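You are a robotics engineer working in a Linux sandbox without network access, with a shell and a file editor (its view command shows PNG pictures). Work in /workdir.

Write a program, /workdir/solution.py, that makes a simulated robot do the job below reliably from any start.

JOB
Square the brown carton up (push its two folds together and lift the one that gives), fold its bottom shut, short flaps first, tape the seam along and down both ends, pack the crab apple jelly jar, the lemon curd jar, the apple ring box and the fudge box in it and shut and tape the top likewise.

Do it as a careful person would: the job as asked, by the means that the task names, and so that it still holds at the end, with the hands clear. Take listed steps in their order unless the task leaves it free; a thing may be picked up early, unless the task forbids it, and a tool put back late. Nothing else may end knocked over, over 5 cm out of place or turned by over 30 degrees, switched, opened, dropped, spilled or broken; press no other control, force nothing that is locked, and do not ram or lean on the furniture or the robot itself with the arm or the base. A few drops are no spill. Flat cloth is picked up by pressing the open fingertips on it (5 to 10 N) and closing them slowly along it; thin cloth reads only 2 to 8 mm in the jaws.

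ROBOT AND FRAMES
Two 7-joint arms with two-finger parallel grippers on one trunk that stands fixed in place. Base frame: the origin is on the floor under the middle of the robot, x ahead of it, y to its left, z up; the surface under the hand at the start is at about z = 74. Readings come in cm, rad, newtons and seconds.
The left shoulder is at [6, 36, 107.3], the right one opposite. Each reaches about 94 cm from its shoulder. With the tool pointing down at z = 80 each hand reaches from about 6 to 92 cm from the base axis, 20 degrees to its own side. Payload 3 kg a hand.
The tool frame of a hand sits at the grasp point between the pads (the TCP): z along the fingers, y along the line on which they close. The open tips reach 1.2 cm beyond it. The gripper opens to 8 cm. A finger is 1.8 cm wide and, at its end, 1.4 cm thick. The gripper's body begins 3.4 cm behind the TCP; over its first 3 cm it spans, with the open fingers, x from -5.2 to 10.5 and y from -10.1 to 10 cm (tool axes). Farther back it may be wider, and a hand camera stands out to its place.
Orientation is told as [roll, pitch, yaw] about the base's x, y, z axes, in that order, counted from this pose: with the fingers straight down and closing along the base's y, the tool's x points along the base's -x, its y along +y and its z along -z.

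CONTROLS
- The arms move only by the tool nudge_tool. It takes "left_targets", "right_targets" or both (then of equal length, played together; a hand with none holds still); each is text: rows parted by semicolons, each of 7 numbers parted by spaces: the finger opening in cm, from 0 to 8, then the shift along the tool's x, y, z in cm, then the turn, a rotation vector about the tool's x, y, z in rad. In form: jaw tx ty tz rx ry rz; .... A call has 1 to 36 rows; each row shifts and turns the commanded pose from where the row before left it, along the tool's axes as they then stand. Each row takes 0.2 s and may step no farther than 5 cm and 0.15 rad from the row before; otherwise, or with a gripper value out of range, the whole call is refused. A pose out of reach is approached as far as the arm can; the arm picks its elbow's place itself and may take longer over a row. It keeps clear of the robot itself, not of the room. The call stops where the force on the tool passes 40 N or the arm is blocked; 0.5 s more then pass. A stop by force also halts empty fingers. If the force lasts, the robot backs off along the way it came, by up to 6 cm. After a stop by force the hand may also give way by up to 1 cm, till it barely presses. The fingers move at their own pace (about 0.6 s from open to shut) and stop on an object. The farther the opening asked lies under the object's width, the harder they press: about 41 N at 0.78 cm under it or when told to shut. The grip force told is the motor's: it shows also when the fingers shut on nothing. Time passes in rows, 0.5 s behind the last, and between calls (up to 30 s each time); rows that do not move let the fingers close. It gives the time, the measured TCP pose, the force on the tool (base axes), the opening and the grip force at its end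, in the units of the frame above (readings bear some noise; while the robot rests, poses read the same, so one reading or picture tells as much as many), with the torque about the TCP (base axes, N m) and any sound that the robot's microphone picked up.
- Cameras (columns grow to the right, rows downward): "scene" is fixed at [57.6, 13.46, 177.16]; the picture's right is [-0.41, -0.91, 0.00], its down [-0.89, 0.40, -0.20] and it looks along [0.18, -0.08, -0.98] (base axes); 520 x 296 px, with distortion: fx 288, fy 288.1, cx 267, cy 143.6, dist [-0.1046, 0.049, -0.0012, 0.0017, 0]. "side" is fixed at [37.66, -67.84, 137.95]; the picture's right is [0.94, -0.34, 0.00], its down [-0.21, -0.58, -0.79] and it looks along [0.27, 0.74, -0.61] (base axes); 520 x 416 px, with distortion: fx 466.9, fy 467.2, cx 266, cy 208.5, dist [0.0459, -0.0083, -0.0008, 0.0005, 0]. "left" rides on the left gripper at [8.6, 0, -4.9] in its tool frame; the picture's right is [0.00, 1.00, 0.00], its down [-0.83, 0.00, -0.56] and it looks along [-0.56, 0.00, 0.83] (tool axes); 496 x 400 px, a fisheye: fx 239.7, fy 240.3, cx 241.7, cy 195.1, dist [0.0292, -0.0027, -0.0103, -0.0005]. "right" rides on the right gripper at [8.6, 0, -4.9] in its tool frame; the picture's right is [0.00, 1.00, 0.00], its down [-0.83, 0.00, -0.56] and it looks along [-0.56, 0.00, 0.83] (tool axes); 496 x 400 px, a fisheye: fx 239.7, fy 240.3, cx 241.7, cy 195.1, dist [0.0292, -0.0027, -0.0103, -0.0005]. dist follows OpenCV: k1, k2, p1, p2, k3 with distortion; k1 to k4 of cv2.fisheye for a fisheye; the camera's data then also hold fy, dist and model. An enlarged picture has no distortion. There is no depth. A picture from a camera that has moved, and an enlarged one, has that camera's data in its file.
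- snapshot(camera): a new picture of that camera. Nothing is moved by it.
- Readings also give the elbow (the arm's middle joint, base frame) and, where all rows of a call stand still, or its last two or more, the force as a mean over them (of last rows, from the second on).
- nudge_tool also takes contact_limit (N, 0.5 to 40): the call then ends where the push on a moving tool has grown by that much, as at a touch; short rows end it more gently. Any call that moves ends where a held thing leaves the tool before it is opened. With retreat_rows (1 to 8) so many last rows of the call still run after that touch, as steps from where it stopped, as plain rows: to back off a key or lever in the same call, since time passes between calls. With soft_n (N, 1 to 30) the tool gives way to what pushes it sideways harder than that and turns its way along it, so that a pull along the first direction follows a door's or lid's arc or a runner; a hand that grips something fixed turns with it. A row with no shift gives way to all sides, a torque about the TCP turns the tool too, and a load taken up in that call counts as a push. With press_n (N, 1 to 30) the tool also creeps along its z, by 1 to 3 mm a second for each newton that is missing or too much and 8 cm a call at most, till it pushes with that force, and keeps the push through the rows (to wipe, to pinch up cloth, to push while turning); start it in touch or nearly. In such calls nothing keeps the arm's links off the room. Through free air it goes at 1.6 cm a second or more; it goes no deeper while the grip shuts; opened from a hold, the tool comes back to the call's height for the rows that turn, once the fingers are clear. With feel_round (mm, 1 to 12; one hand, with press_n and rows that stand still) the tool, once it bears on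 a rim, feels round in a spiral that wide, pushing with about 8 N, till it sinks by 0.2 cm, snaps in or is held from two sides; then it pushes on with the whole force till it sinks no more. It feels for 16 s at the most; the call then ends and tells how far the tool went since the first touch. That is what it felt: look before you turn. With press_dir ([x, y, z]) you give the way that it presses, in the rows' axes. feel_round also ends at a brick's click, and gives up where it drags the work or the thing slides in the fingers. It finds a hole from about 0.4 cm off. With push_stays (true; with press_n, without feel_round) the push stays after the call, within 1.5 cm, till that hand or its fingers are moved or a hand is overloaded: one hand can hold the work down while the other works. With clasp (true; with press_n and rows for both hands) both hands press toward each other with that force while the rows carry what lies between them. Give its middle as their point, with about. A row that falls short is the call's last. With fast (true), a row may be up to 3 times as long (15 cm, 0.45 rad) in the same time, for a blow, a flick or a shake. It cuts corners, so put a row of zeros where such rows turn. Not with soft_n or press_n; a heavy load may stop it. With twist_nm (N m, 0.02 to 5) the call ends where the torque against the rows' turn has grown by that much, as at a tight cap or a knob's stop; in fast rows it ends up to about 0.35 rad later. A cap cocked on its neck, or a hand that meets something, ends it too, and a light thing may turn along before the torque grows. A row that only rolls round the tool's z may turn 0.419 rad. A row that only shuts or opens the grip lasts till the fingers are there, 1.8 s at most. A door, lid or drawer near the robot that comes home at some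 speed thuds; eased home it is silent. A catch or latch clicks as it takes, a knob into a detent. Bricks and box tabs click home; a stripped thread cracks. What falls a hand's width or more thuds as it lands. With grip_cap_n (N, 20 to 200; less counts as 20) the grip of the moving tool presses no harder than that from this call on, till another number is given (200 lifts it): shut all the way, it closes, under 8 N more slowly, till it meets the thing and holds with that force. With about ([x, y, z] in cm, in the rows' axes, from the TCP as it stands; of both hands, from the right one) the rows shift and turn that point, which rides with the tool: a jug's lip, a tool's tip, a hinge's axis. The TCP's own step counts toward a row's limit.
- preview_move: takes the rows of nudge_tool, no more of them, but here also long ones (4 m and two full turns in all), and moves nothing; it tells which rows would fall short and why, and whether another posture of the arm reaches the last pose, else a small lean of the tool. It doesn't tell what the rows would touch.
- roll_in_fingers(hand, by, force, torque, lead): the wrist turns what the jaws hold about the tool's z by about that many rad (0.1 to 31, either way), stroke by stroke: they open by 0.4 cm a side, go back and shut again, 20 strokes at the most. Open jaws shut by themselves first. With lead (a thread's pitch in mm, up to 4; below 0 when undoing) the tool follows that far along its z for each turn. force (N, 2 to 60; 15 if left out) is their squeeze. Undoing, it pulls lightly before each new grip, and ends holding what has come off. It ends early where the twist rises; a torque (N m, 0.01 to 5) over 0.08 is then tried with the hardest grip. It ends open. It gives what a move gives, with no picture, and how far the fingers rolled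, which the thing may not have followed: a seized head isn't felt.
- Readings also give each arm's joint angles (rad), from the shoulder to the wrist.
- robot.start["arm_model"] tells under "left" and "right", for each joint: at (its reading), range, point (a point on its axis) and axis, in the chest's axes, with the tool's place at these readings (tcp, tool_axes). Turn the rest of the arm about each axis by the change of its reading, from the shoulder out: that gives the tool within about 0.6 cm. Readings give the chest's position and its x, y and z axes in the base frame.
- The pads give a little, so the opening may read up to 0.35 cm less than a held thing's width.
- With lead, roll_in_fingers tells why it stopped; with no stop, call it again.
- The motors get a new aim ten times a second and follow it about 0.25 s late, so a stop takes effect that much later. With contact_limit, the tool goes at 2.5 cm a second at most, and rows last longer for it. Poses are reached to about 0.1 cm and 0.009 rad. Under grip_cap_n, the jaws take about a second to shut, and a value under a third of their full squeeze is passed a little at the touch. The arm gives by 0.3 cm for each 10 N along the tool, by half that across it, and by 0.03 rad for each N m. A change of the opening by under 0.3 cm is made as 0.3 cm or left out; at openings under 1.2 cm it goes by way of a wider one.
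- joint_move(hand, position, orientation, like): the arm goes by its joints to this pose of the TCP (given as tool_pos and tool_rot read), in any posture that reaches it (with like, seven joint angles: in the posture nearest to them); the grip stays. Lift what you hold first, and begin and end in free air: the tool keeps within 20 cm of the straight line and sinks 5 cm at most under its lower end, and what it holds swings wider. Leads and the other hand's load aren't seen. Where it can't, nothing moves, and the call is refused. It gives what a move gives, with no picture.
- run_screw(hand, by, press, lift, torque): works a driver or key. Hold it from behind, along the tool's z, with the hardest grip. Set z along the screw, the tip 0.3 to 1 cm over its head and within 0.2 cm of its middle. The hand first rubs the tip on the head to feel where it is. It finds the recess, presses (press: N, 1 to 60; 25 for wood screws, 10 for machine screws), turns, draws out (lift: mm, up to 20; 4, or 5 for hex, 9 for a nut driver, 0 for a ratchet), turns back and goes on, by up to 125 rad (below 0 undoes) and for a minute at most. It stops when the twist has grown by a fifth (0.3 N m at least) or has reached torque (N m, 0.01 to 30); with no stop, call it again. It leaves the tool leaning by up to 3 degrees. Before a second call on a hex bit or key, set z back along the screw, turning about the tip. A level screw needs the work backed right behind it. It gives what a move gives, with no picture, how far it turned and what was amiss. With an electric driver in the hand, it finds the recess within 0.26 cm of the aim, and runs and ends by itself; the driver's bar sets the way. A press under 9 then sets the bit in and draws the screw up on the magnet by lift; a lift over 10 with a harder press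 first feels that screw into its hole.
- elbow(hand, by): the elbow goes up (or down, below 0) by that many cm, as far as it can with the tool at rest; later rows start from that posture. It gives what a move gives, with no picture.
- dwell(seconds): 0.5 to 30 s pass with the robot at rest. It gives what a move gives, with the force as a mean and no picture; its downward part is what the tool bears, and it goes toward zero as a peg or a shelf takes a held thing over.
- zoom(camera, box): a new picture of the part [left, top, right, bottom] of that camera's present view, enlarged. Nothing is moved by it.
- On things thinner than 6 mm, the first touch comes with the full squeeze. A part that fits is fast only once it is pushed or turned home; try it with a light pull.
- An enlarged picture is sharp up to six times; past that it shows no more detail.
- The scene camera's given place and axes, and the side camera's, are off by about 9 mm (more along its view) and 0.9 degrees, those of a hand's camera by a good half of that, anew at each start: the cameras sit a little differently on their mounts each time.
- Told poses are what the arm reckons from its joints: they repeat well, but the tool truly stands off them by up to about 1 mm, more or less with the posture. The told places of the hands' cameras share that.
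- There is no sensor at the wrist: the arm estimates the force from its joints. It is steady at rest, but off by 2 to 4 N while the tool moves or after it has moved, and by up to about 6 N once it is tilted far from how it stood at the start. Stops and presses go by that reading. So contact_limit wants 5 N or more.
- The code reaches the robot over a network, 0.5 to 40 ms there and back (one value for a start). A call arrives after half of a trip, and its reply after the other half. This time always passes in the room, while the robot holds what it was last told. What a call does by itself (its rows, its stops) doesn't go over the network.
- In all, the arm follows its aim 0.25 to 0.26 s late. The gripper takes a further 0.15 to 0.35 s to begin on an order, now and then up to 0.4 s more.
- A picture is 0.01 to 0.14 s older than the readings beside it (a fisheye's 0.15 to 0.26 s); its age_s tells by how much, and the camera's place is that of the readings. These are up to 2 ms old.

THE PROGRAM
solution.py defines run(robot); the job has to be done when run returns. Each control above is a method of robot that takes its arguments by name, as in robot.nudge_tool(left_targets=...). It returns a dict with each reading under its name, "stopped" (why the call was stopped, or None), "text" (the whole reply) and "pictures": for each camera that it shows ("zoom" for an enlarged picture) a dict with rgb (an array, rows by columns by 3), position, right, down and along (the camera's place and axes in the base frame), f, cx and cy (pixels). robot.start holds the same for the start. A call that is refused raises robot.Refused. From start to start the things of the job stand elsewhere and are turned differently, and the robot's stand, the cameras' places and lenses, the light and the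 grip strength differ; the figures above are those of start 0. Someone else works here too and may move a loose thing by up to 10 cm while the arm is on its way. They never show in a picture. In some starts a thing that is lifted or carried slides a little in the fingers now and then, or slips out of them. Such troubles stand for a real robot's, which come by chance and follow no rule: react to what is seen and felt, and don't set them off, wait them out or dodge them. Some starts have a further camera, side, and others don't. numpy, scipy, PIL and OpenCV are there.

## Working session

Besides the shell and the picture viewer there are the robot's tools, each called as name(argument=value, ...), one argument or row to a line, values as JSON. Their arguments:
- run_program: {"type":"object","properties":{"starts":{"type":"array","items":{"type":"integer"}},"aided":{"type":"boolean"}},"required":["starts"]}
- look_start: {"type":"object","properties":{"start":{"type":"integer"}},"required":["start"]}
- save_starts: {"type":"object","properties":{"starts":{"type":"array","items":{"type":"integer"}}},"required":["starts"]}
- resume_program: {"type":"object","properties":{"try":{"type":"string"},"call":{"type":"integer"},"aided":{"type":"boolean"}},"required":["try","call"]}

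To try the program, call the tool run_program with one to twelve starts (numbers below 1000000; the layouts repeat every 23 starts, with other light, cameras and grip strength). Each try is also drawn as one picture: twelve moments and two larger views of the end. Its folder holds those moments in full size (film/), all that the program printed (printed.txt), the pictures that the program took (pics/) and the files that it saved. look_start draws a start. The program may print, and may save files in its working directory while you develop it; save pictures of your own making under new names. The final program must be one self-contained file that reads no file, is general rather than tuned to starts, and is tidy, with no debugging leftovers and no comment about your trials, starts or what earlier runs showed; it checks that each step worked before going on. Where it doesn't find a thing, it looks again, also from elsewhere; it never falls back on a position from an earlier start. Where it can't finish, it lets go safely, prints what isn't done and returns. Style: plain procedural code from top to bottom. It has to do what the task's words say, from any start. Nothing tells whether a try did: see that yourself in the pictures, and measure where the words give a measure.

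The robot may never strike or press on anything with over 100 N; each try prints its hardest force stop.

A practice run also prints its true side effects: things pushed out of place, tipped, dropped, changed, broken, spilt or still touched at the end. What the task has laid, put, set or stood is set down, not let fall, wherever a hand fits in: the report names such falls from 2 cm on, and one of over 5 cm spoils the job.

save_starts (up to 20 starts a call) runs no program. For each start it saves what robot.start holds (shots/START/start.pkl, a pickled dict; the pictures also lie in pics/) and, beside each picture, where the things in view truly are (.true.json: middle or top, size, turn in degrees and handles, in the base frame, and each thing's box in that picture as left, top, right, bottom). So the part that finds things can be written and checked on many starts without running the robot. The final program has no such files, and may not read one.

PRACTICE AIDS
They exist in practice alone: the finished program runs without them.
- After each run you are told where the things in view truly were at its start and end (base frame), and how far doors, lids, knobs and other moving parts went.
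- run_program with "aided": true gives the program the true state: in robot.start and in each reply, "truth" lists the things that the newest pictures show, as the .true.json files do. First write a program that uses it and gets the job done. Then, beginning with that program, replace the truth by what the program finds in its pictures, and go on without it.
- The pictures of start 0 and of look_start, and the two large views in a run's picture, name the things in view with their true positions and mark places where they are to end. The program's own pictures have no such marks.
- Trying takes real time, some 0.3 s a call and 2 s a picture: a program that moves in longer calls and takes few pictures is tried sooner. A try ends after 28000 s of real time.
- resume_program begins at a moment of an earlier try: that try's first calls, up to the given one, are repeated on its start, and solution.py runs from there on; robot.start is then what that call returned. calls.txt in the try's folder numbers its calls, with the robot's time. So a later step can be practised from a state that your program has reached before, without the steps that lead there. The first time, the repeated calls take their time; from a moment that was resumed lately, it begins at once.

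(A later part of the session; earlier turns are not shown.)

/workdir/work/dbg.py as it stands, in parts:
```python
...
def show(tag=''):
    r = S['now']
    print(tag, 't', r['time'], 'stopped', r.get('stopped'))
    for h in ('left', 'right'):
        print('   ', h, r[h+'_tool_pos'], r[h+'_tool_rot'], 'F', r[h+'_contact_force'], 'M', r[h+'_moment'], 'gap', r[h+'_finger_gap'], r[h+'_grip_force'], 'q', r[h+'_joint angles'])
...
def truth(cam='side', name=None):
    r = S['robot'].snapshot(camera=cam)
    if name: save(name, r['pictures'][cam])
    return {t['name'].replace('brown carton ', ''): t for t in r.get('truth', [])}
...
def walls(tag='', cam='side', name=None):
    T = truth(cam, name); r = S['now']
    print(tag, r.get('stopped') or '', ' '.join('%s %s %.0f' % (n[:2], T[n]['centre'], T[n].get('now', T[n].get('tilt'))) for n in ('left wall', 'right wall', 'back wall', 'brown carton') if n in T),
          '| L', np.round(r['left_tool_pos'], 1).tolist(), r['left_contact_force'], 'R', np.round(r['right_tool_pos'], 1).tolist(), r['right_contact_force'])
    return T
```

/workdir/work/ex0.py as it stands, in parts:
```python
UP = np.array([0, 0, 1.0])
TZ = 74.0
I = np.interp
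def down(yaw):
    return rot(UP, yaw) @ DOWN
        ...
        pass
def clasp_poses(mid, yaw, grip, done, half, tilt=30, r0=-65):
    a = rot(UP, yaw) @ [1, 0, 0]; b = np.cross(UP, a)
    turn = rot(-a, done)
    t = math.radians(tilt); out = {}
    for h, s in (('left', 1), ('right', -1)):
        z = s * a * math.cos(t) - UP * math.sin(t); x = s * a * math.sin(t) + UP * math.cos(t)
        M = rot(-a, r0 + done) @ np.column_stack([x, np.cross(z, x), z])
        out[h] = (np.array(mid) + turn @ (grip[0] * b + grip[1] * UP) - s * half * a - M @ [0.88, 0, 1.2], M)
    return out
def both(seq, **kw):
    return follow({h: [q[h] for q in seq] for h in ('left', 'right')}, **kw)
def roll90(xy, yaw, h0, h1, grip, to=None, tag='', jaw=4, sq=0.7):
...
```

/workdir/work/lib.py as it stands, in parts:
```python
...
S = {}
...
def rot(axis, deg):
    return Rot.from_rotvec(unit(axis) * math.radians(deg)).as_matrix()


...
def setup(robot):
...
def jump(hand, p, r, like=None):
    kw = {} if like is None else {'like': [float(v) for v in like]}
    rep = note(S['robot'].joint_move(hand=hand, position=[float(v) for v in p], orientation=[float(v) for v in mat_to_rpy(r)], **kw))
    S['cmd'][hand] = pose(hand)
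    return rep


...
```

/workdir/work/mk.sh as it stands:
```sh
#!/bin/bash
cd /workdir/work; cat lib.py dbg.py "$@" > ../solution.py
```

resume_program(
  try="023_start42",
  call=54,
  aided=true,
)

```text
start 42: the program ran to its end; ended at 120 s after 10 calls; force stops 0; side effects: preserves carton right is still touched; preserves carton left is still touched; picture: runs/025_start42/film.png
truly, at the start (base frame, cm): brown carton middle [73.0, 7.5, 74.2], turned -90.0 degrees; crab apple jelly jar middle [56.5, 19.7, 77.1], turned 68.0 degrees; brown carton inside top [68.8, 7.5, 81.8], turned -90.0 degrees; lemon curd jar middle [60.6, -26.9, 77.1], turned -67.0 degrees; apple ring box middle [79.4, 26.6, 77.0], turned -119.0 degrees; fudge box middle [72.1, -30.3, 76.0], turned -144.0 degrees; brown carton right bottom flap middle [64.8, -10.5, 74.4], turned to -0.0 degrees (shut 90.0, open 0.0); brown carton right wall middle [73.0, -10.6, 74.4], turned to 2.0 degrees (shut 90.0, open 0.0); brown carton back bottom flap middle [64.4, -7.5, 75.1], turned to 0.0 degrees (shut 90.0, open 0.0); brown carton back wall middle [73.0, -7.5, 75.1], turned to 178.0 degrees (shut 90.0, open 0.0); brown carton right top flap middle [81.2, -10.5, 74.4], turned to -0.0 degrees (shut 90.0, open 0.0); brown carton back top flap middle [81.6, -7.5, 75.1], turned to 0.0 degrees (shut 90.0, open 0.0); brown carton left bottom flap middle [64.8, 10.5, 74.8], turned to 0.0 degrees (shut 90.0, open 0.0); brown carton front bottom flap middle [64.4, 7.5, 74.2], turned to 0.0 degrees (shut 90.0, open 0.0); brown carton left wall middle [73.0, 10.5, 74.8], turned to 2.0 degrees (shut 90.0, open 0.0); brown carton front top flap middle [81.6, 7.5, 74.2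], turned to 0.0 degrees (shut 90.0, open 0.0)
truly, at the end (base frame, cm): brown carton middle [66.5, -4.3, 78.4], turned -81.0 degrees; lemon curd jar middle [58.0, -56.0, 77.1], turned -67.0 degrees; fudge box middle [67.9, -56.0, 76.0], turned -180.0 degrees; brown carton right wall middle [68.9, -15.0, 88.8], turned to 69.9 degrees (shut 90.0, open 0.0); brown carton right bottom flap middle [60.8, -16.1, 89.5], turned to -0.0 degrees (shut 90.0, open 0.0); brown carton left wall middle [65.7, 5.4, 83.4], turned to 69.9 degrees (shut 90.0, open 0.0); brown carton back wall middle [68.1, -5.3, 93.7], turned to 110.1 degrees (shut 90.0, open 0.0); brown carton right top flap middle [77.1, -13.9, 88.0], turned to 0.0 degrees (shut 90.0, open 0.0); brown carton left top flap middle [73.8, 6.5, 82.6], turned to 0.0 degrees (shut 90.0, open 0.0); brown carton left bottom flap middle [57.5, 4.3, 84.1], turned to 0.0 degrees (shut 90.0, open 0.0); brown carton back bottom flap middle [59.6, -6.5, 94.5], turned to 0.0 degrees (shut 90.0, open 0.0); brown carton back top flap middle [76.6, -4.2, 92.9], turned to 0.0 degrees (shut 90.0, open 0.0); brown carton front top flap middle [75.0, -3.2, 77.7], turned to 1.3 degrees (shut 90.0, open 0.0); brown carton front bottom flap middle [58.0, -5.5, 79.3], turned to 0.1 degrees (shut 90.0, open 0.0); red tape gun middle [72.9, 38.8, 76.9], turned 0.0 degrees; carton leaflet middle [108.9, 0.0, 87.3], turned -90.0 degrees
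truly, parts that move: brown carton right bottom flap turns from 90 (shut) to 0 (open) degrees: -0 at the start, -0 to -0 on the way, -0 at the end; brown carton right wall turns from 90 (shut) to 0 (open) degrees: 2 at the start, 2 to 89.7 on the way, 69.9 at the end; brown carton back bottom flap turns from 90 (shut) to 0 (open) degrees: 0 at the start, 0 to 0 on the way, 0 at the end; brown carton back wall turns from 90 (shut) to 0 (open) degrees: 178 at the start, 90.3 to 178 on the way, 110.1 at the end; brown carton right top flap turns from 90 (shut) to 0 (open) degrees: -0 at the start, -0 to -0 on the way, 0 at the end; brown carton back top flap turns from 90 (shut) to 0 (open) degrees: 0 at the start, 0 to 0 on the way, 0 at the end; brown carton left bottom flap turns from 90 (shut) to 0 (open) degrees: 0 at the start, 0 to 0 on the way, 0 at the end; brown carton front bottom flap turns from 90 (shut) to 0 (open) degrees: 0 at the start, 0 to 0.1 on the way, 0.1 at the end
1.981, 0.757, -0.565] [-0.358, 0.471, 0.483, 2.115, 1.773, 0.871, -0.511] 3.98 [-0.05, -0.41, 0.08] [-0.11, -0.17, 0.01]
r8.0  le [66.1, 5.2, 90.6] 90 ri [66.3, -16.2, 90.5] 90 ba [67.2, -5.5, 98.1] 90 br [65.1, -5.4, 82.9] 8 | L [66.8, 6.9, 92.8] [-1.3, 6.8, -0.6] R [66.9, -17.8, 92.9] [-2.9, -12.6, -1.6]
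[-0.086, 0.515, 0.431, 2.014, 1.951, 0.745, -0.513] [-0.353, 0.473, 0.48, 2.108, 1.751, 0.86, -0.463] 3.98 [-0.09, -0.41, 0.09] [0.01, -0.07, -0.2]
r10.0  le [66.0, 5.2, 90.5] 89 ri [66.3, -16.2, 90.5] 89 ba [67.4, -5.6, 98.1] 91 br [64.8, -5.4, 83.0] 10 | L [66.9, 6.8, 92.7] [-1.6, 6.8, -0.2] R [67.0, -17.9, 92.8] [-3.4, -12.3, -1.5]
[-0.086, 0.517, 0.431, 2.012, 1.943, 0.744, -0.497] [-0.354, 0.473, 0.48, 2.107, 1.744, 0.864, -0.449] 3.98 [-0.02, -0.39, 0.17] [-0.02, -0.15, -0.23]
r10.5  le [66.0, 5.2, 90.5] 89 ri [66.2, -16.2, 90.5] 89 ba [67.5, -5.6, 98.0] 91 br [64.7, -5.4, 82.9] 10 | L [66.9, 6.8, 92.7] [-2.2, 7.6, 0.3] R [67.0, -17.9, 92.8] [-4.1, -12.1, -1.9]
[-0.084, 0.517, 0.431, 2.011, 1.943, 0.737, -0.485] [-0.353, 0.473, 0.478, 2.105, 1.737, 0.859, -0.433] 3.98 [-0.07, -0.33, 0.08] [0.08, -0.19, -0.12]
r11.0  le [66.0, 5.2, 90.6] 90 ri [66.2, -16.2, 90.5] 90 ba [67.6, -5.6, 98.1] 90 br [64.7, -5.5, 83.0] 11 | L [67.0, 6.8, 92.7] [-1.6, 7.7, -0.6] R [67.0, -17.9, 92.8] [-3.5, -12.5, -2.4]
[-0.079, 0.52, 0.433, 2.004, 1.93, 0.733, -0.469] [-0.344, 0.473, 0.482, 2.101, 1.728, 0.852, -0.421] 4.0 [0.01, -0.16, -0.08] [0.06, -0.22, -0.09]
r11.5  le [65.7, 5.3, 83.4] 70 ri [68.8, -15.1, 88.8] 70 ba [68.0, -5.3, 93.7] 110 br [66.5, -4.4, 78.4] 16 | L [66.8, 6.3, 92.7] [-1.0, -0.1, -0.6] R [66.9, -17.3, 92.8] [-3.3, -3.8, -1.5]
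time: 120.0
left_tool_pos: [66.85, 6.32, 92.74]
left_tool_rot: [-1.211, 0.538, 0.624]
left_contact_force: [-1.0, -0.1, -0.6]
left_moment: [0.01, -0.16, -0.08]
left_finger_gap: 4.0
left_grip_force: 0.3
left_joint angles: [-0.079, 0.52, 0.433, 2.004, 1.93, 0.733, -0.469]
left_elbow: [28.4, 34.3, 130.97]
right_tool_pos: [66.94, -17.33, 92.8]
right_tool_rot: [1.211, 0.539, -0.623]
right_contact_force: [-3.3, -3.8, -1.5]
right_moment: [0.06, -0.22, -0.09]
right_finger_gap: 3.98
right_grip_force: 0.1
right_joint angles: [-0.344, 0.473, 0.482, 2.101, 1.728, 0.852, -0.421]
right_elbow: [27.0, -39.49, 132.1]
left joints allow a turn about the tool's z of: [3.142, -2.618]
right joints allow a turn about the tool's z of: [2.443, -3.142]
chest position: [-0.01, 0.01, 107.29]
chest axes: [[1.0, 0.0, 0.0], [0.0, 1.0, 0.0], [0.0, 0.0, 1.0]]
```

```bash
cd /workdir/work; sed -n 42,52p ../runs/023_start42/calls.txt; cat > e8.py <<'E'
def run(robot):
    setup(robot)
    xy = np.array([66.2, -5.5]); w = 10.3
    P = lambda xy, h, roll, half: clasp_poses([xy[0], xy[1], TZ + h], -90, (0, 2.5), roll, half, r0=-40)
    both([P(xy, 22, 0, 17), P(xy, 7.85, 0, 15), P(xy, 7.85, 0, 13)], jaws={'left': 4, 'right': 4}, step=2)
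    both([P(xy, 7.85, 0, w)], step=0.3)
    both([P(xy, 16.5, 0, w)], step=1.5)
    for r in (5, 10, 13, 16, 20, 30, 45, 60, 75, 90):
        rep = both([P(xy, 16.5, r, w)], step=1.5, turn=0.08)
        T = walls('r%.1f' % r, 'scene')
        if abs(rep['left_contact_force'][1]) < 3: break
E
./mk.sh ex0.py e8.py
```

```text
42 97.4 s nudge_tool
43 98.3 s nudge_tool
44 98.4 s snapshot
45 100.0 s nudge_tool
46 101.6 s nudge_tool
47 105.2 s joint_move
48 108.4 s joint_move
49 110.7 s nudge_tool
50 111.7 s nudge_tool
51 113.4 s nudge_tool
52 113.5 s snapshot
```

resume_program(
  try="023_start42",
  call=48,
  aided=true,
)

```text
start 42: the program ran to its end; ended at 117 s after 5 calls; force stops 0; side effects: preserves carton right is still touched; preserves carton left is still touched; picture: runs/026_start42/film.png
truly, at the start (base frame, cm): brown carton middle [73.0, 7.5, 74.2], turned -90.0 degrees; crab apple jelly jar middle [56.5, 19.7, 77.1], turned 68.0 degrees; brown carton inside top [68.8, 7.5, 81.8], turned -90.0 degrees; lemon curd jar middle [60.6, -26.9, 77.1], turned -67.0 degrees; apple ring box middle [79.4, 26.6, 77.0], turned -119.0 degrees; fudge box middle [72.1, -30.3, 76.0], turned -144.0 degrees; brown carton right bottom flap middle [64.8, -10.5, 74.4], turned to -0.0 degrees (shut 90.0, open 0.0); brown carton right wall middle [73.0, -10.6, 74.4], turned to 2.0 degrees (shut 90.0, open 0.0); brown carton back bottom flap middle [64.4, -7.5, 75.1], turned to 0.0 degrees (shut 90.0, open 0.0); brown carton back wall middle [73.0, -7.5, 75.1], turned to 178.0 degrees (shut 90.0, open 0.0); brown carton right top flap middle [81.2, -10.5, 74.4], turned to -0.0 degrees (shut 90.0, open 0.0); brown carton back top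 flap middle [81.6, -7.5, 75.1], turned to 0.0 degrees (shut 90.0, open 0.0); brown carton left bottom flap middle [64.8, 10.5, 74.8], turned to 0.0 degrees (shut 90.0, open 0.0); brown carton front bottom flap middle [64.4, 7.5, 74.2], turned to 0.0 degrees (shut 90.0, open 0.0); brown carton left wall middle [73.0, 10.5, 74.8], turned to 2.0 degrees (shut 90.0, open 0.0); brown carton front top flap middle [81.6, 7.5, 74.2], turned to 0.0 degrees (shut 90.0, open 0.0)
truly, at the end (base frame, cm): brown carton middle [64.4, -3.4, 78.6], turned -79.0 degrees; crab apple jelly jar middle [59.9, 55.1, 77.1], turned 68.0 degrees; brown carton inside top [61.5, -2.2, 86.8], turned -79.0 degrees; lemon curd jar middle [58.0, -56.0, 77.1], turned -67.0 degrees; apple ring box middle [71.9, 55.1, 77.0], turned -180.0 degrees; fudge box middle [67.9, -56.0, 76.0], turned -180.0 degrees; brown carton right wall middle [68.0, -14.6, 88.1], turned to 68.7 degrees (shut 90.0, open 0.0); brown carton right bottom flap middle [60.0, -15.8, 89.7], turned to 0.9 degrees (shut 90.0, open 0.0); brown carton left wall middle [64.1, 5.9, 84.0], turned to 68.7 degrees (shut 90.0, open 0.0); brown carton back wall middle [67.7, -5.3, 93.5], turned to 111.3 degrees (shut 90.0, open 0.0); brown carton left top flap middle [72.1, 7.1, 82.4], turned to 0.0 degrees (shut 90.0, open 0.0); brown carton right top flap middle [76.0, -13.4, 86.5], turned to -0.0 degrees (shut 90.0, open 0.0); brown carton left bottom flap middle [56.1, 4.7, 85.6], turned to 0.0 degrees (shut 90.0, open 0.0); brown carton back bottom flap middle [59.3, -6.6, 95.1], turned to 0.0 degrees (shut 90.0, open 0.0); brown carton back top flap middle [76.0, -4.1, 91.8], turned to 0.0 degrees (shut 90.0, open 0.0); brown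 carton front top flap middle [72.8, -2.1, 76.9], turned to 0.2 degrees (shut 90.0, open 0.0)
truly, parts that move: brown carton right bottom flap turns from 90 (shut) to 0 (open) degrees: -0 at the start, -0 to 0.9 on the way, 0.9 at the end; brown carton right wall turns from 90 (shut) to 0 (open) degrees: 2 at the start, 2 to 135 on the way, 68.7 at the end; brown carton back bottom flap turns from 90 (shut) to 0 (open) degrees: 0 at the start, 0 to 0 on the way, 0 at the end; brown carton back wall turns from 90 (shut) to 0 (open) degrees: 178 at the start, 45 to 178 on the way, 111.3 at the end; brown carton right top flap turns from 90 (shut) to 0 (open) degrees: -0 at the start, -0 to -0 on the way, -0 at the end; brown carton back top flap turns from 90 (shut) to 0 (open) degrees: 0 at the start, 0 to 0 on the way, 0 at the end; brown carton left bottom flap turns from 90 (shut) to 0 (open) degrees: 0 at the start, 0 to 0 on the way, 0 at the end; brown carton front bottom flap turns from 90 (shut) to 0 (open) degrees: 0 at the start, 0 to 0.1 on the way, 0.1 at the end
r5.0  le [64.1, 5.9, 84.0] 69 ri [68.0, -14.6, 88.1] 69 ba [67.7, -5.3, 93.5] 111 | L [66.5, 6.4, 92.8] [-0.5, -0.2, 0.8] R [66.5, -17.3, 92.8] [-1.1, -4.8, 0.6]
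```

```bash
cd /workdir/work; cat > e8.py <<'E'
def run(robot):
    setup(robot)
    xy = np.array([66.2, -5.5]); w = 10.3
    P = lambda xy, h, roll, half: clasp_poses([xy[0], xy[1], TZ + h], -90, (0, 2.5), roll, half, r0=-40)
    both([P(xy, 22, 0, 17), P(xy, 7.85, 0, 15), P(xy, 7.85, 0, 13)], jaws={'left': 4, 'right': 4}, step=2)
    for k in range(3):
        both([P(xy, 7.85, 0, w)], step=0.3)
        walls('clasp')
        for h in (1, 2, 3, 4, 5, 6.5, 8.6):
            rep = both([P(xy, 7.85 + h, 0, w)], step=1.5, turn=0.08)
            T = walls('h%.1f' % h, 'scene')
            if abs(rep['left_contact_force'][1]) < 3: break
        both([P(xy, 7.85 + h, 0, 14)], step=0.3)
        both([P(xy, 7.85, 0, 14)], step=1)
E
./mk.sh ex0.py e8.py
```

```text
(no output)
```

resume_program(
  try="023_start42",
  call=48,
  aided=true,
)

```text
start 42: the program ran to its end; ended at 134 s after 19 calls; force stops 0; side effects: none; picture: runs/027_start42/film.png
truly, at the start (base frame, cm): brown carton middle [73.0, 7.5, 74.2], turned -90.0 degrees; crab apple jelly jar middle [56.5, 19.7, 77.1], turned 68.0 degrees; brown carton inside top [68.8, 7.5, 81.8], turned -90.0 degrees; lemon curd jar middle [60.6, -26.9, 77.1], turned -67.0 degrees; apple ring box middle [79.4, 26.6, 77.0], turned -119.0 degrees; fudge box middle [72.1, -30.3, 76.0], turned -144.0 degrees; brown carton right bottom flap middle [64.8, -10.5, 74.4], turned to -0.0 degrees (shut 90.0, open 0.0); brown carton right wall middle [73.0, -10.6, 74.4], turned to 2.0 degrees (shut 90.0, open 0.0); brown carton back bottom flap middle [64.4, -7.5, 75.1], turned to 0.0 degrees (shut 90.0, open 0.0); brown carton back wall middle [73.0, -7.5, 75.1], turned to 178.0 degrees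 (shut 90.0, open 0.0); brown carton right top flap middle [81.2, -10.5, 74.4], turned to -0.0 degrees (shut 90.0, open 0.0); brown carton back top flap middle [81.6, -7.5, 75.1], turned to 0.0 degrees (shut 90.0, open 0.0); brown carton left bottom flap middle [64.8, 10.5, 74.8], turned to 0.0 degrees (shut 90.0, open 0.0); brown carton front bottom flap middle [64.4, 7.5, 74.2], turned to 0.0 degrees (shut 90.0, open 0.0); brown carton left wall middle [73.0, 10.5, 74.8], turned to 2.0 degrees (shut 90.0, open 0.0); brown carton front top flap middle [81.6, 7.5, 74.2], turned to 0.0 degrees (shut 90.0, open 0.0)
truly, at the end (base frame, cm): brown carton middle [66.0, -3.6, 74.2], turned -82.0 degrees; lemon curd jar middle [58.0, -56.0, 77.1], turned -67.0 degrees; fudge box middle [67.9, -56.0, 76.0], turned -180.0 degrees; brown carton left wall middle [64.7, 5.7, 81.8], turned to 80.0 degrees (shut 90.0, open 0.0); brown carton right wall middle [67.8, -15.4, 81.7], turned to 80.0 degrees (shut 90.0, open 0.0); brown carton left top flap middle [72.8, 6.9, 81.8], turned to 0.0 degrees (shut 90.0, open 0.0); brown carton right bottom flap middle [59.6, -16.5, 81.7], turned to 1.4 degrees (shut 90.0, open 0.0); brown carton left bottom flap middle [56.5, 4.5, 81.8], turned to 0.0 degrees (shut 90.0, open 0.0); brown carton right top flap middle [75.9, -14.3, 81.7], turned to -0.0 degrees (shut 90.0, open 0.0); brown carton back wall middle [66.4, -6.2, 89.3], turned to 100.0 degrees (shut 90.0, open 0.0); brown carton back bottom flap middle [57.9, -7.4, 89.3], turned to 0.0 degrees (shut 90.0, open 0.0); brown carton back top flap middle [74.9, -4.9, 89.3], turned to 0.0 degrees (shut 90.0, open 0.0); brown carton front top flap middle [74.6, -2.4, 74.2], turned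 to 0.0 degrees (shut 90.0, open 0.0); brown carton front bottom flap middle [57.5, -4.8, 74.2], turned to 0.1 degrees (shut 90.0, open 0.0); red tape gun middle [72.9, 38.8, 76.9], turned 0.0 degrees; carton leaflet middle [108.9, 0.0, 87.3], turned -90.0 degrees
truly, parts that move: brown carton right bottom flap turns from 90 (shut) to 0 (open) degrees: -0 at the start, -0 to 1.8 on the way, 1.4 at the end; brown carton right wall turns from 90 (shut) to 0 (open) degrees: 2 at the start, 2 to 84 on the way, 80 at the end; brown carton back bottom flap turns from 90 (shut) to 0 (open) degrees: 0 at the start, 0 to 0 on the way, 0 at the end; brown carton back wall turns from 90 (shut) to 0 (open) degrees: 178 at the start, 96 to 178 on the way, 100 at the end; brown carton right top flap turns from 90 (shut) to 0 (open) degrees: -0 at the start, -0 to -0 on the way, -0 at the end; brown carton back top flap turns from 90 (shut) to 0 (open) degrees: 0 at the start, 0 to 0 on the way, 0 at the end; brown carton left bottom flap turns from 90 (shut) to 0 (open) degrees: 0 at the start, 0 to 0 on the way, 0 at the end; brown carton front bottom flap turns from 90 (shut) to 0 (open) degrees: 0 at the start, 0 to 0.1 on the way, 0.1 at the end
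clasp  le [65.6, 5.2, 81.9] 82 ri [66.5, -16.1, 83.7] 82 ba [66.0, -5.8, 90.4] 98 br [66.0, -5.0, 75.1] 5 | L [66.4, 6.8, 84.2] [-1.2, 6.0, 0.5] R [66.4, -17.8, 84.2] [-2.2, -7.5, -2.4]
h1.0  le [65.7, 5.0, 81.8] 72 ri [66.9, -15.8, 86.6] 72 ba [66.3, -5.9, 91.9] 108 br [66.2, -4.9, 76.6] 13 | L [66.3, 6.4, 85.2] [-0.8, 0.8, -0.4] R [66.3, -17.4, 85.2] [-3.0, -5.4, -2.3]
clasp  le [65.2, 5.0, 81.9] 75 ri [66.5, -16.0, 85.5] 75 ba [65.9, -6.0, 91.3] 105 br [65.8, -4.9, 76.0] 10 | L [66.3, 6.6, 84.3] [-0.5, 3.4, 0.7] R [66.3, -17.5, 84.3] [-0.5, -6.9, -2.6]
h1.0  le [65.3, 5.0, 81.8] 73 ri [66.5, -15.8, 86.5] 73 ba [65.9, -6.0, 91.8] 107 br [65.8, -4.9, 76.5] 13 | L [66.3, 6.5, 85.1] [0.5, 0.2, 0.1] R [66.3, -17.4, 85.2] [-2.2, -4.8, -2.7]
clasp  le [65.1, 5.1, 81.9] 76 ri [66.3, -16.0, 85.1] 76 ba [65.7, -6.0, 91.1] 104 br [65.7, -4.9, 75.8] 9 | L [66.3, 6.6, 84.2] [-1.1, 4.5, 2.0] R [66.4, -17.6, 84.2] [-2.4, -7.1, 0.4]
h1.0  le [65.1, 5.0, 81.8] 73 ri [66.4, -15.9, 86.3] 73 ba [65.8, -6.0, 91.7] 107 br [65.7, -4.9, 76.4] 12 | L [66.2, 6.5, 85.2] [-1.2, 1.0, -0.3] R [66.3, -17.5, 85.2] [-2.3, -3.2, 1.1]
```

```bash
cd /workdir/runs; cat $(ls -d 0* | tail -1)/printed.txt | cut -c1-200 | head -12
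```

```text
clasp  le [65.6, 5.2, 81.9] 82 ri [66.5, -16.1, 83.7] 82 ba [66.0, -5.8, 90.4] 98 br [66.0, -5.0, 75.1] 5 | L [66.4, 6.8, 84.2] [-1.2, 6.0, 0.5] R [66.4, -17.8, 84.2] [-2.2, -7.5, -2.4]
h1.0  le [65.7, 5.0, 81.8] 72 ri [66.9, -15.8, 86.6] 72 ba [66.3, -5.9, 91.9] 108 br [66.2, -4.9, 76.6] 13 | L [66.3, 6.4, 85.2] [-0.8, 0.8, -0.4] R [66.3, -17.4, 85.2] [-3.0, -5.4, -2.3]
clasp  le [65.2, 5.0, 81.9] 75 ri [66.5, -16.0, 85.5] 75 ba [65.9, -6.0, 91.3] 105 br [65.8, -4.9, 76.0] 10 | L [66.3, 6.6, 84.3] [-0.5, 3.4, 0.7] R [66.3, -17.5, 84.3] [-0.5, -6.9, -2.6]
h1.0  le [65.3, 5.0, 81.8] 73 ri [66.5, -15.8, 86.5] 73 ba [65.9, -6.0, 91.8] 107 br [65.8, -4.9, 76.5] 13 | L [66.3, 6.5, 85.1] [0.5, 0.2, 0.1] R [66.3, -17.4, 85.2] [-2.2, -4.8, -2.7]
clasp  le [65.1, 5.1, 81.9] 76 ri [66.3, -16.0, 85.1] 76 ba [65.7, -6.0, 91.1] 104 br [65.7, -4.9, 75.8] 9 | L [66.3, 6.6, 84.2] [-1.1, 4.5, 2.0] R [66.4, -17.6, 84.2] [-2.4, -7.1, 0.4]
h1.0  le [65.1, 5.0, 81.8] 73 ri [66.4, -15.9, 86.3] 73 ba [65.8, -6.0, 91.7] 107 br [65.7, -4.9, 76.4] 12 | L [66.2, 6.5, 85.2] [-1.2, 1.0, -0.3] R [66.3, -17.5, 85.2] [-2.3, -3.2, 1.1]
```

```bash
cd /workdir/work; cat > e8.py <<'E'
def run(robot):
    setup(robot)
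    xy = np.array([66.2, -5.5]); w = 10.3
    for tilt, r0, jaw in ((0, -40, 4), (15, -40, 4), (21, -40, 4), (30, -40, 0), (30, 0, 4), (45, 0, 4), (25, -40, 4)):
        P = lambda xy, h, roll, half: clasp_poses([xy[0], xy[1], TZ + h], -90, (0, 2.5), roll, half, tilt=tilt, r0=r0)
        both([P(xy, 14, 0, 17), P(xy, 7.85, 0, 15), P(xy, 7.85, 0, 13)], jaws={'left': jaw, 'right': jaw}, step=2)
        both([P(xy, 7.85, 0, w)], step=0.3)
        walls('clasp %d %d %d' % (tilt, r0, jaw))
        rep = both([P(xy, 7.85 + 1.5, 0, w)], step=1.5, turn=0.08)
        T = walls('   up', 'scene')
        both([P(xy, 7.85, 0, w), P(xy, 7.85, 0, 12)], step=0.3)
        both([P(xy, 7.85, 0, 15)], step=1)
E
./mk.sh ex0.py e8.py
```

```text
(no output)
```

resume_program(
  try="023_start42",
  call=48,
  aided=true,
)

```text
start 42: the program ran to its end; ended at 176 s after 49 calls; force stops 0; side effects: none; picture: runs/028_start42/film.png
truly, at the start (base frame, cm): brown carton middle [73.0, 7.5, 74.2], turned -90.0 degrees; crab apple jelly jar middle [56.5, 19.7, 77.1], turned 68.0 degrees; brown carton inside top [68.8, 7.5, 81.8], turned -90.0 degrees; lemon curd jar middle [60.6, -26.9, 77.1], turned -67.0 degrees; apple ring box middle [79.4, 26.6, 77.0], turned -119.0 degrees; fudge box middle [72.1, -30.3, 76.0], turned -144.0 degrees; brown carton right bottom flap middle [64.8, -10.5, 74.4], turned to -0.0 degrees (shut 90.0, open 0.0); brown carton right wall middle [73.0, -10.6, 74.4], turned to 2.0 degrees (shut 90.0, open 0.0); brown carton back bottom flap middle [64.4, -7.5, 75.1], turned to 0.0 degrees (shut 90.0, open 0.0); brown carton back wall middle [73.0, -7.5, 75.1], turned to 178.0 degrees (shut 90.0, open 0.0); brown carton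 right top flap middle [81.2, -10.5, 74.4], turned to -0.0 degrees (shut 90.0, open 0.0); brown carton back top flap middle [81.6, -7.5, 75.1], turned to 0.0 degrees (shut 90.0, open 0.0); brown carton left bottom flap middle [64.8, 10.5, 74.8], turned to 0.0 degrees (shut 90.0, open 0.0); brown carton front bottom flap middle [64.4, 7.5, 74.2], turned to 0.0 degrees (shut 90.0, open 0.0); brown carton left wall middle [73.0, 10.5, 74.8], turned to 2.0 degrees (shut 90.0, open 0.0); brown carton front top flap middle [81.6, 7.5, 74.2], turned to 0.0 degrees (shut 90.0, open 0.0)
truly, at the end (base frame, cm): brown carton middle [65.9, -3.7, 74.2], turned -82.0 degrees; brown carton inside top [61.8, -4.3, 81.8], turned -82.0 degrees; lemon curd jar middle [58.0, -56.0, 77.1], turned -67.0 degrees; fudge box middle [67.9, -56.0, 76.0], turned -180.0 degrees; brown carton left wall middle [64.6, 5.6, 81.8], turned to 79.9 degrees (shut 90.0, open 0.0); brown carton right wall middle [67.7, -15.6, 81.7], turned to 79.9 degrees (shut 90.0, open 0.0); brown carton left top flap middle [72.8, 6.8, 81.8], turned to 0.0 degrees (shut 90.0, open 0.0); brown carton right bottom flap middle [59.5, -16.7, 81.7], turned to 1.1 degrees (shut 90.0, open 0.0); brown carton left bottom flap middle [56.4, 4.4, 81.8], turned to 0.0 degrees (shut 90.0, open 0.0); brown carton right top flap middle [75.8, -14.4, 81.7], turned to -0.0 degrees (shut 90.0, open 0.0); brown carton back wall middle [66.3, -6.3, 89.3], turned to 100.1 degrees (shut 90.0, open 0.0); brown carton back bottom flap middle [57.8, -7.5, 89.3], turned to 0.0 degrees (shut 90.0, open 0.0); brown carton front top flap middle [74.5, -2.5, 74.2], turned to 0.0 degrees (shut 90.0, open 0.0); brown carton back top flap middle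 [74.9, -5.0, 89.3], turned to 0.0 degrees (shut 90.0, open 0.0); brown carton front bottom flap middle [57.4, -4.9, 74.2], turned to 0.1 degrees (shut 90.0, open 0.0); red tape gun middle [72.9, 38.8, 76.9], turned 0.0 degrees
truly, parts that move: brown carton right bottom flap turns from 90 (shut) to 0 (open) degrees: -0 at the start, -0 to 1.2 on the way, 1.1 at the end; brown carton right wall turns from 90 (shut) to 0 (open) degrees: 2 at the start, 2 to 89.5 on the way, 79.9 at the end; brown carton back bottom flap turns from 90 (shut) to 0 (open) degrees: 0 at the start, 0 to 0 on the way, 0 at the end; brown carton back wall turns from 90 (shut) to 0 (open) degrees: 178 at the start, 90.5 to 178 on the way, 100.1 at the end; brown carton right top flap turns from 90 (shut) to 0 (open) degrees: -0 at the start, -0 to -0 on the way, -0 at the end; brown carton back top flap turns from 90 (shut) to 0 (open) degrees: 0 at the start, 0 to 0 on the way, 0 at the end; brown carton left bottom flap turns from 90 (shut) to 0 (open) degrees: 0 at the start, 0 to 0 on the way, 0 at the end; brown carton front bottom flap turns from 90 (shut) to 0 (open) degrees: 0 at the start, 0 to 0.1 on the way, 0.1 at the end
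-3.4, -11.7, 0.2]
   up  le [65.9, 5.2, 83.3] 90 ri [66.2, -16.2, 83.2] 90 ba [66.1, -5.5, 90.9] 90 br [66.0, -5.4, 75.5] 0 | L [66.9, 6.6, 85.0] [0.1, 6.6, -1.0] R [66.9, -17.6, 85.0] [-3.6, -11.6, -1.7]
clasp 15 -40 4  le [65.8, 5.3, 81.9] 88 ri [66.3, -16.1, 81.9] 88 ba [66.0, -5.6, 89.5] 92 br [66.0, -5.1, 74.2] 0 | L [66.6, 6.8, 83.9] [-1.5, 8.2, 2.6] R [66.7, -17.7, 84.0] [0.3, -11.4, 0.1]
   up  le [65.8, 5.2, 83.3] 88 ri [66.2, -16.1, 83.3] 88 ba [66.0, -5.6, 91.0] 92 br [66.0, -5.3, 75.6] 0 | L [66.6, 6.8, 85.3] [-0.5, 6.7, -0.8] R [66.6, -17.8, 85.4] [0.0, -11.4, -1.3]
clasp 21 -40 4  le [65.6, 5.3, 81.9] 87 ri [66.2, -16.0, 81.9] 87 ba [65.9, -5.7, 89.5] 93 br [65.9, -5.0, 74.2] 0 | L [66.5, 6.8, 84.1] [-1.1, 9.0, 1.7] R [66.5, -17.8, 84.2] [-1.4, -11.7, 1.4]
   up  le [65.5, 5.3, 83.2] 88 ri [66.2, -16.1, 83.2] 88 ba [65.9, -5.7, 90.9] 92 br [65.8, -5.1, 75.5] 0 | L [66.5, 6.8, 85.5] [-0.9, 8.2, -2.4] R [66.5, -17.8, 85.5] [-1.0, -13.1, -1.6]
clasp 30 -40 0  le [65.5, 5.2, 81.8] 74 ri [66.5, -15.9, 84.6] 74 ba [66.0, -6.4, 90.8] 106 br [66.0, -4.3, 75.6] 8 | L [66.4, 6.6, 84.3] [-1.5, 6.5, 1.5] R [66.4, -17.6, 84.3] [-4.5, -8.2, -1.5]
   up  le [65.5, 5.2, 81.8] 70 ri [66.5, -15.7, 86.1] 70 ba [66.1, -6.3, 91.5] 110 br [66.0, -4.2, 76.3] 12 | L [66.2, 6.4, 85.8] [-1.4, 1.6, -0.6] R [66.4, -17.4, 85.8] [-4.9, -4.7, -3.1]
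clasp 30 0 4  le [66.5, 5.6, 81.5] 64 ri [66.5, -15.5, 84.2] 64 ba [66.5, -7.3, 90.2] 116 br [66.5, -2.6, 75.6] 8 | L [66.2, 6.4, 84.3] [-0.6, 1.4, 2.2] R [66.2, -17.3, 84.3] [-0.7, -3.5, -2.5]
   up  le [66.5, 6.2, 81.5] 64 ri [66.5, -15.0, 84.2] 64 ba [66.5, -6.8, 90.1] 116 br [66.5, -2.0, 75.5] 8 | L [66.2, 6.4, 85.7] [-0.7, 0.2, 0.7] R [66.2, -17.3, 85.8] [-0.9, -3.1, -1.6]
clasp 45 0 4  le [66.5, 6.2, 81.3] 60 ri [66.5, -15.1, 83.3] 60 ba [66.5, -7.5, 89.3] 120 br [66.5, -1.4, 75.3] 6 | L [66.2, 6.4, 84.7] [0.6, 2.3, 0.4] R [66.2, -17.3, 84.7] [-0.2, -5.5, -1.7]
   up  le [66.6, 6.5, 81.4] 62 ri [66.6, -14.7, 83.6] 62 ba [66.6, -6.8, 89.7] 118 br [66.6, -1.4, 75.3] 6 | L [66.2, 6.4, 86.1] [-0.1, 0.4, 0.1] R [66.2, -17.4, 86.2] [0.0, -3.0, -3.5]
clasp 25 -40 4  le [64.6, 5.2, 81.8] 71 ri [67.8, -15.7, 84.6] 71 ba [66.4, -6.6, 90.7] 109 br [66.0, -3.9, 75.6] 8 | L [66.3, 6.6, 84.2] [-1.5, 3.7, 0.5] R [66.4, -17.6, 84.4] [-1.2, -6.5, -2.1]
   up  le [64.6, 5.3, 81.8] 68 ri [67.7, -15.4, 85.8] 68 ba [66.3, -6.4, 91.3] 112 br [65.9, -3.8, 76.2] 11 | L [66.3, 6.4, 85.8] [-0.6, -0.3, -0.2] R [66.4, -17.4, 85.8] [-1.0, -2.1, -1.1]
```

```bash
cd /workdir/runs; cat $(ls -d 0* | tail -1)/printed.txt | cut -c1-120 | head -7
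```

```text
clasp 0 -40 4  le [66.0, 5.3, 81.9] 89 ri [66.2, -16.1, 81.9] 89 ba [66.1, -5.5, 89.5] 91 br [66.1, -5.3, 74.2] 0 | L [6
   up  le [65.9, 5.2, 83.3] 90 ri [66.2, -16.2, 83.2] 90 ba [66.1, -5.5, 90.9] 90 br [66.0, -5.4, 75.5] 0 | L [66.9, 6.6
clasp 15 -40 4  le [65.8, 5.3, 81.9] 88 ri [66.3, -16.1, 81.9] 88 ba [66.0, -5.6, 89.5] 92 br [66.0, -5.1, 74.2] 0 | L [
   up  le [65.8, 5.2, 83.3] 88 ri [66.2, -16.1, 83.3] 88 ba [66.0, -5.6, 91.0] 92 br [66.0, -5.3, 75.6] 0 | L [66.6, 6.8
clasp 21 -40 4  le [65.6, 5.3, 81.9] 87 ri [66.2, -16.0, 81.9] 87 ba [65.9, -5.7, 89.5] 93 br [65.9, -5.0, 74.2] 0 | L [
   up  le [65.5, 5.3, 83.2] 88 ri [66.2, -16.1, 83.2] 88 ba [65.9, -5.7, 90.9] 92 br [65.8, -5.1, 75.5] 0 | L [66.5, 6.8
clasp 30 -40 0  le [65.5, 5.2, 81.8] 74 ri [66.5, -15.9, 84.6] 74 ba [66.0, -6.4, 90.8] 106 br [66.0, -4.3, 75.6] 8 | L 
```

```bash
cd /workdir/work
sed -i 's/def clasp_poses(mid, yaw, grip, done, half, tilt=30, r0=-65)/def clasp_poses(mid, yaw, grip, done, half, tilt=12, r0=-15)/; s/for k in range(3):\n        both/XX/' ex0.py
cat > e8.py <<'E'
def run(robot):
    setup(robot)
    roll90([66.1, -6.3], -90, 7.85, 12.3, (0, 3.0), to=[64, -5], sq=0.55)
    truth('side', 's')
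E
./mk.sh ex0.py e8.py
```

```text
(no output)
```

resume_program(
  try="023_start42",
  call=48,
  aided=true,
)

```text
start 42: the program ran to its end; ended at 129 s after 19 calls; force stops 0; side effects: none; picture: runs/029_start42/film.png
truly, at the start (base frame, cm): brown carton middle [73.0, 7.5, 74.2], turned -90.0 degrees; crab apple jelly jar middle [56.5, 19.7, 77.1], turned 68.0 degrees; brown carton inside top [68.8, 7.5, 81.8], turned -90.0 degrees; lemon curd jar middle [60.6, -26.9, 77.1], turned -67.0 degrees; apple ring box middle [79.4, 26.6, 77.0], turned -119.0 degrees; fudge box middle [72.1, -30.3, 76.0], turned -144.0 degrees; brown carton right bottom flap middle [64.8, -10.5, 74.4], turned to -0.0 degrees (shut 90.0, open 0.0); brown carton right wall middle [73.0, -10.6, 74.4], turned to 2.0 degrees (shut 90.0, open 0.0); brown carton back bottom flap middle [64.4, -7.5, 75.1], turned to 0.0 degrees (shut 90.0, open 0.0); brown carton back wall middle [73.0, -7.5, 75.1], turned to 178.0 degrees (shut 90.0, open 0.0); brown carton right top flap middle [81.2, -10.5, 74.4], turned to -0.0 degrees (shut 90.0, open 0.0); brown carton back top flap middle [81.6, -7.5, 75.1], turned to 0.0 degrees (shut 90.0, open 0.0); brown carton left bottom flap middle [64.8, 10.5, 74.8], turned to 0.0 degrees (shut 90.0, open 0.0); brown carton front bottom flap middle [64.4, 7.5, 74.2], turned to 0.0 degrees (shut 90.0, open 0.0); brown carton left wall middle [73.0, 10.5, 74.8], turned to 2.0 degrees (shut 90.0, open 0.0); brown carton front top flap middle [81.6, 7.5, 74.2], turned to 0.0 degrees (shut 90.0, open 0.0)
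truly, at the end (base frame, cm): brown carton middle [56.3, -4.6, 86.4], turned -90.0 degrees; brown carton inside top [64.0, -4.6, 90.6], turned -90.0 degrees; lemon curd jar middle [58.0, -56.0, 77.1], turned -67.0 degrees; apple ring box middle [71.9, 55.1, 77.0], turned -180.0 degrees; fudge box middle [67.9, -56.0, 76.0], turned -180.0 degrees; brown carton left bottom flap middle [63.9, 5.8, 94.6], turned to 0.0 degrees (shut 90.0, open 0.0); brown carton right bottom flap middle [64.0, -15.5, 94.6], turned to -0.0 degrees (shut 90.0, open 0.0); brown carton left wall middle [63.9, 5.8, 86.4], turned to 88.0 degrees (shut 90.0, open 0.0); brown carton right wall middle [64.0, -15.5, 86.4], turned to 88.0 degrees (shut 90.0, open 0.0); brown carton back bottom flap middle [71.6, -5.1, 95.0], turned to 0.0 degrees (shut 90.0, open 0.0); brown carton front bottom flap middle [56.3, -4.6, 95.0], turned to 0.1 degrees (shut 90.0, open 0.0); brown carton left top flap middle [63.9, 5.8, 78.2], turned to 0.0 degrees (shut 90.0, open 0.0); brown carton right top flap middle [64.0, -15.5, 78.2], turned to -0.0 degrees (shut 90.0, open 0.0); brown carton back wall middle [71.6, -5.1, 86.4], turned to 92.0 degrees (shut 90.0, open 0.0); brown carton back top flap middle [71.7, -5.1, 77.8], turned to -0.2 degrees (shut 90.0, open 0.0); brown carton front top flap middle [56.3, -4.6, 77.8], turned to 0.4 degrees (shut 90.0, open 0.0)
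truly, parts that move: brown carton right bottom flap turns from 90 (shut) to 0 (open) degrees: -0 at the start, -0 to -0 on the way, -0 at the end; brown carton right wall turns from 90 (shut) to 0 (open) degrees: 2 at the start, 2 to 88.5 on the way, 88 at the end; brown carton back bottom flap turns from 90 (shut) to 0 (open) degrees: 0 at the start, 0 to 0 on the way, 0 at the end; brown carton back wall turns from 90 (shut) to 0 (open) degrees: 178 at the start, 91.5 to 178 on the way, 92 at the end; brown carton right top flap turns from 90 (shut) to 0 (open) degrees: -0 at the start, -0 to -0 on the way, -0 at the end; brown carton back top flap turns from 90 (shut) to 0 (open) degrees: 0 at the start, -0.2 to 0.3 on the way, -0.2 at the end; brown carton left bottom flap turns from 90 (shut) to 0 (open) degrees: 0 at the start, 0 to 0 on the way, 0 at the end; brown carton front bottom flap turns from 90 (shut) to 0 (open) degrees: 0 at the start, 0 to 0.1 on the way, 0.1 at the end
clasped  le [66.0, 4.6, 81.9] 86 ri [66.2, -16.8, 81.8] 86 ba [66.1, -6.6, 89.5] 94 br [66.1, -5.6, 74.2] 0 | L [66.3, 5.9, 84.3] [-1.6, 8.5, 1.5] R [66.4, -18.6, 84.3] [-2.0, -13.3, 0.1]
lifted  le [66.1, 4.5, 90.3] 87 ri [66.2, -16.8, 90.4] 87 ba [66.2, -6.5, 98.0] 93 br [66.1, -5.8, 82.6] 0 | L [66.4, 5.9, 92.7] [-0.1, 7.4, -0.9] R [66.4, -18.5, 92.8] [-0.3, -12.0, 0.1]
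rolled  le [65.4, 5.0, 90.3] 87 ri [65.6, -16.4, 90.4] 87 ba [69.3, -6.0, 97.0] 93 br [61.6, -5.4, 83.7] 30 | L [66.8, 6.4, 92.3] [-2.7, 9.0, 1.2] R [67.0, -18.1, 92.5] [-1.3, -11.6, -1.1]
rolled  le [64.7, 5.4, 90.5] 87 ri [64.8, -16.0, 90.4] 87 ba [71.4, -5.6, 94.3] 93 br [58.1, -4.9, 86.5] 60 | L [67.0, 6.8, 91.4] [-0.1, 8.5, 2.5] R [67.0, -17.6, 91.5] [-0.8, -12.6, -0.8]
rolled  le [64.0, 5.8, 90.5] 88 ri [64.0, -15.5, 90.4] 88 ba [71.7, -5.1, 90.4] 92 br [56.3, -4.6, 90.4] 90 | L [66.5, 7.2, 90.2] [-0.5, 6.7, 2.7] R [66.5, -17.2, 90.2] [-0.7, -12.1, 0.4]
down  le [64.1, 5.8, 86.4] 88 ri [64.1, -15.5, 86.4] 88 ba [71.8, -5.1, 86.4] 92 br [56.4, -4.6, 86.4] 90 | L [66.6, 7.3, 86.1] [-1.1, 8.1, 3.3] R [66.6, -17.2, 86.2] [-2.9, -13.9, 5.1]
free  le [63.9, 5.8, 86.4] 88 ri [64.0, -15.5, 86.4] 88 ba [71.6, -5.1, 86.4] 92 br [56.3, -4.6, 86.4] 90 | L [66.4, 13.3, 98.0] [-0.8, -2.3, 1.4] R [66.5, -23.3, 98.2] [-2.4, -1.9, 0.1]
```

```bash
cd /workdir/work; cat >> ex0.py <<'E'
B = {}
def bframe(x, y, yaw, hinge):
    a = rot(UP, yaw) @ [1, 0, 0]
    B.update(o=np.array([x, y, TZ + hinge]), a=a, b=np.cross(UP, a), yaw=yaw)
def bpt(a, b, z):
    return B['o'] + a * B['a'] + b * B['b'] + z * UP
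def flaps(tag='', cam='side', name=None, end='bottom'):
    T = truth(cam, name); r = S['now']
    g = lambda n: '%.0f' % T[n]['now'] if n in T else '?'
    w = [n for n in ('left wall', 'back wall', 'right wall') if n in T]
    print(tag, (r.get('stopped') or '')[:60], ' '.join(k[0] + g('%s %s flap' % (k, end)) for k in ('left', 'right', 'front', 'back')), '| other', ' '.join(g('%s %s flap' % (k, 'top' if end == 'bottom' else 'bottom')) for k in ('left', 'right', 'front', 'back')),
          (w[0][:2], T[w[0]]['centre'], T[w[0]]['now']) if w else '', '| L', np.round(r['left_tool_pos'], 1).tolist(), r['left_contact_force'], 'R', np.round(r['right_tool_pos'], 1).tolist(), r['right_contact_force'])
    return T
def short_pose(phi, rad, lean=25, off=2.0, back=0.0):
    out = {}
    for h, s in (('left', -1), ('right', 1)):
        M = rot(B['a'], lean) @ down(B['yaw'] + 270)
        f = math.radians(phi)
        tip = bpt(s * (10.5 - rad * math.sin(f) + (0.35 + back) * math.cos(f)), off, -0.4 + rad * math.cos(f) + (0.35 + back) * math.sin(f))
        out[h] = (tip + s * B['a'] * (5.4 if phi <= 90 else I(phi, [90, 100], [5.4, 4.0])) - M @ [-0.88, 0, 1.2], M)
    return out
E
cat > e9.py <<'E'
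def run(robot):
    setup(robot)
    bframe(64, -4.85, -90, 17.2)
    q = short_pose(0, 14, back=5)
    print(q['left'][1].round(2))
    both([{h: (S['cmd'][h][0] + 6 * UP, None) for h in q}])
    jump('left', *q['left'], like=[0, 0.3, 0.1, 2, 0, 1, -2.8]); jump('right', *q['right'], like=[0, 0.3, 0.1, 2, 0, 1, -2.8])
    show()
    both([short_pose(0, 5.5, back=2)], jaws={'left': 8, 'right': 8})
    both([short_pose(0, 5.5)], step=0.5)
    at = 0
    for top in (45, 90, 110):
        both([short_pose(f, 5.5 if f <= 90 else 5) for f in range(at + 5, top + 1, 5)], step=1)
        flaps('in %d' % top, 'side', 'in%d' % top)
        at = 0 if top < 50 else 20
        both([short_pose(f, 5.5) for f in range(top - 5, at - 1, -5)], step=1)
        flaps('out', 'side', 'out%d' % top)
E
./mk.sh ex0.py e9.py; tail -1 ../runs/029_start42/calls.txt
```

```text
67 129.4 s snapshot
```

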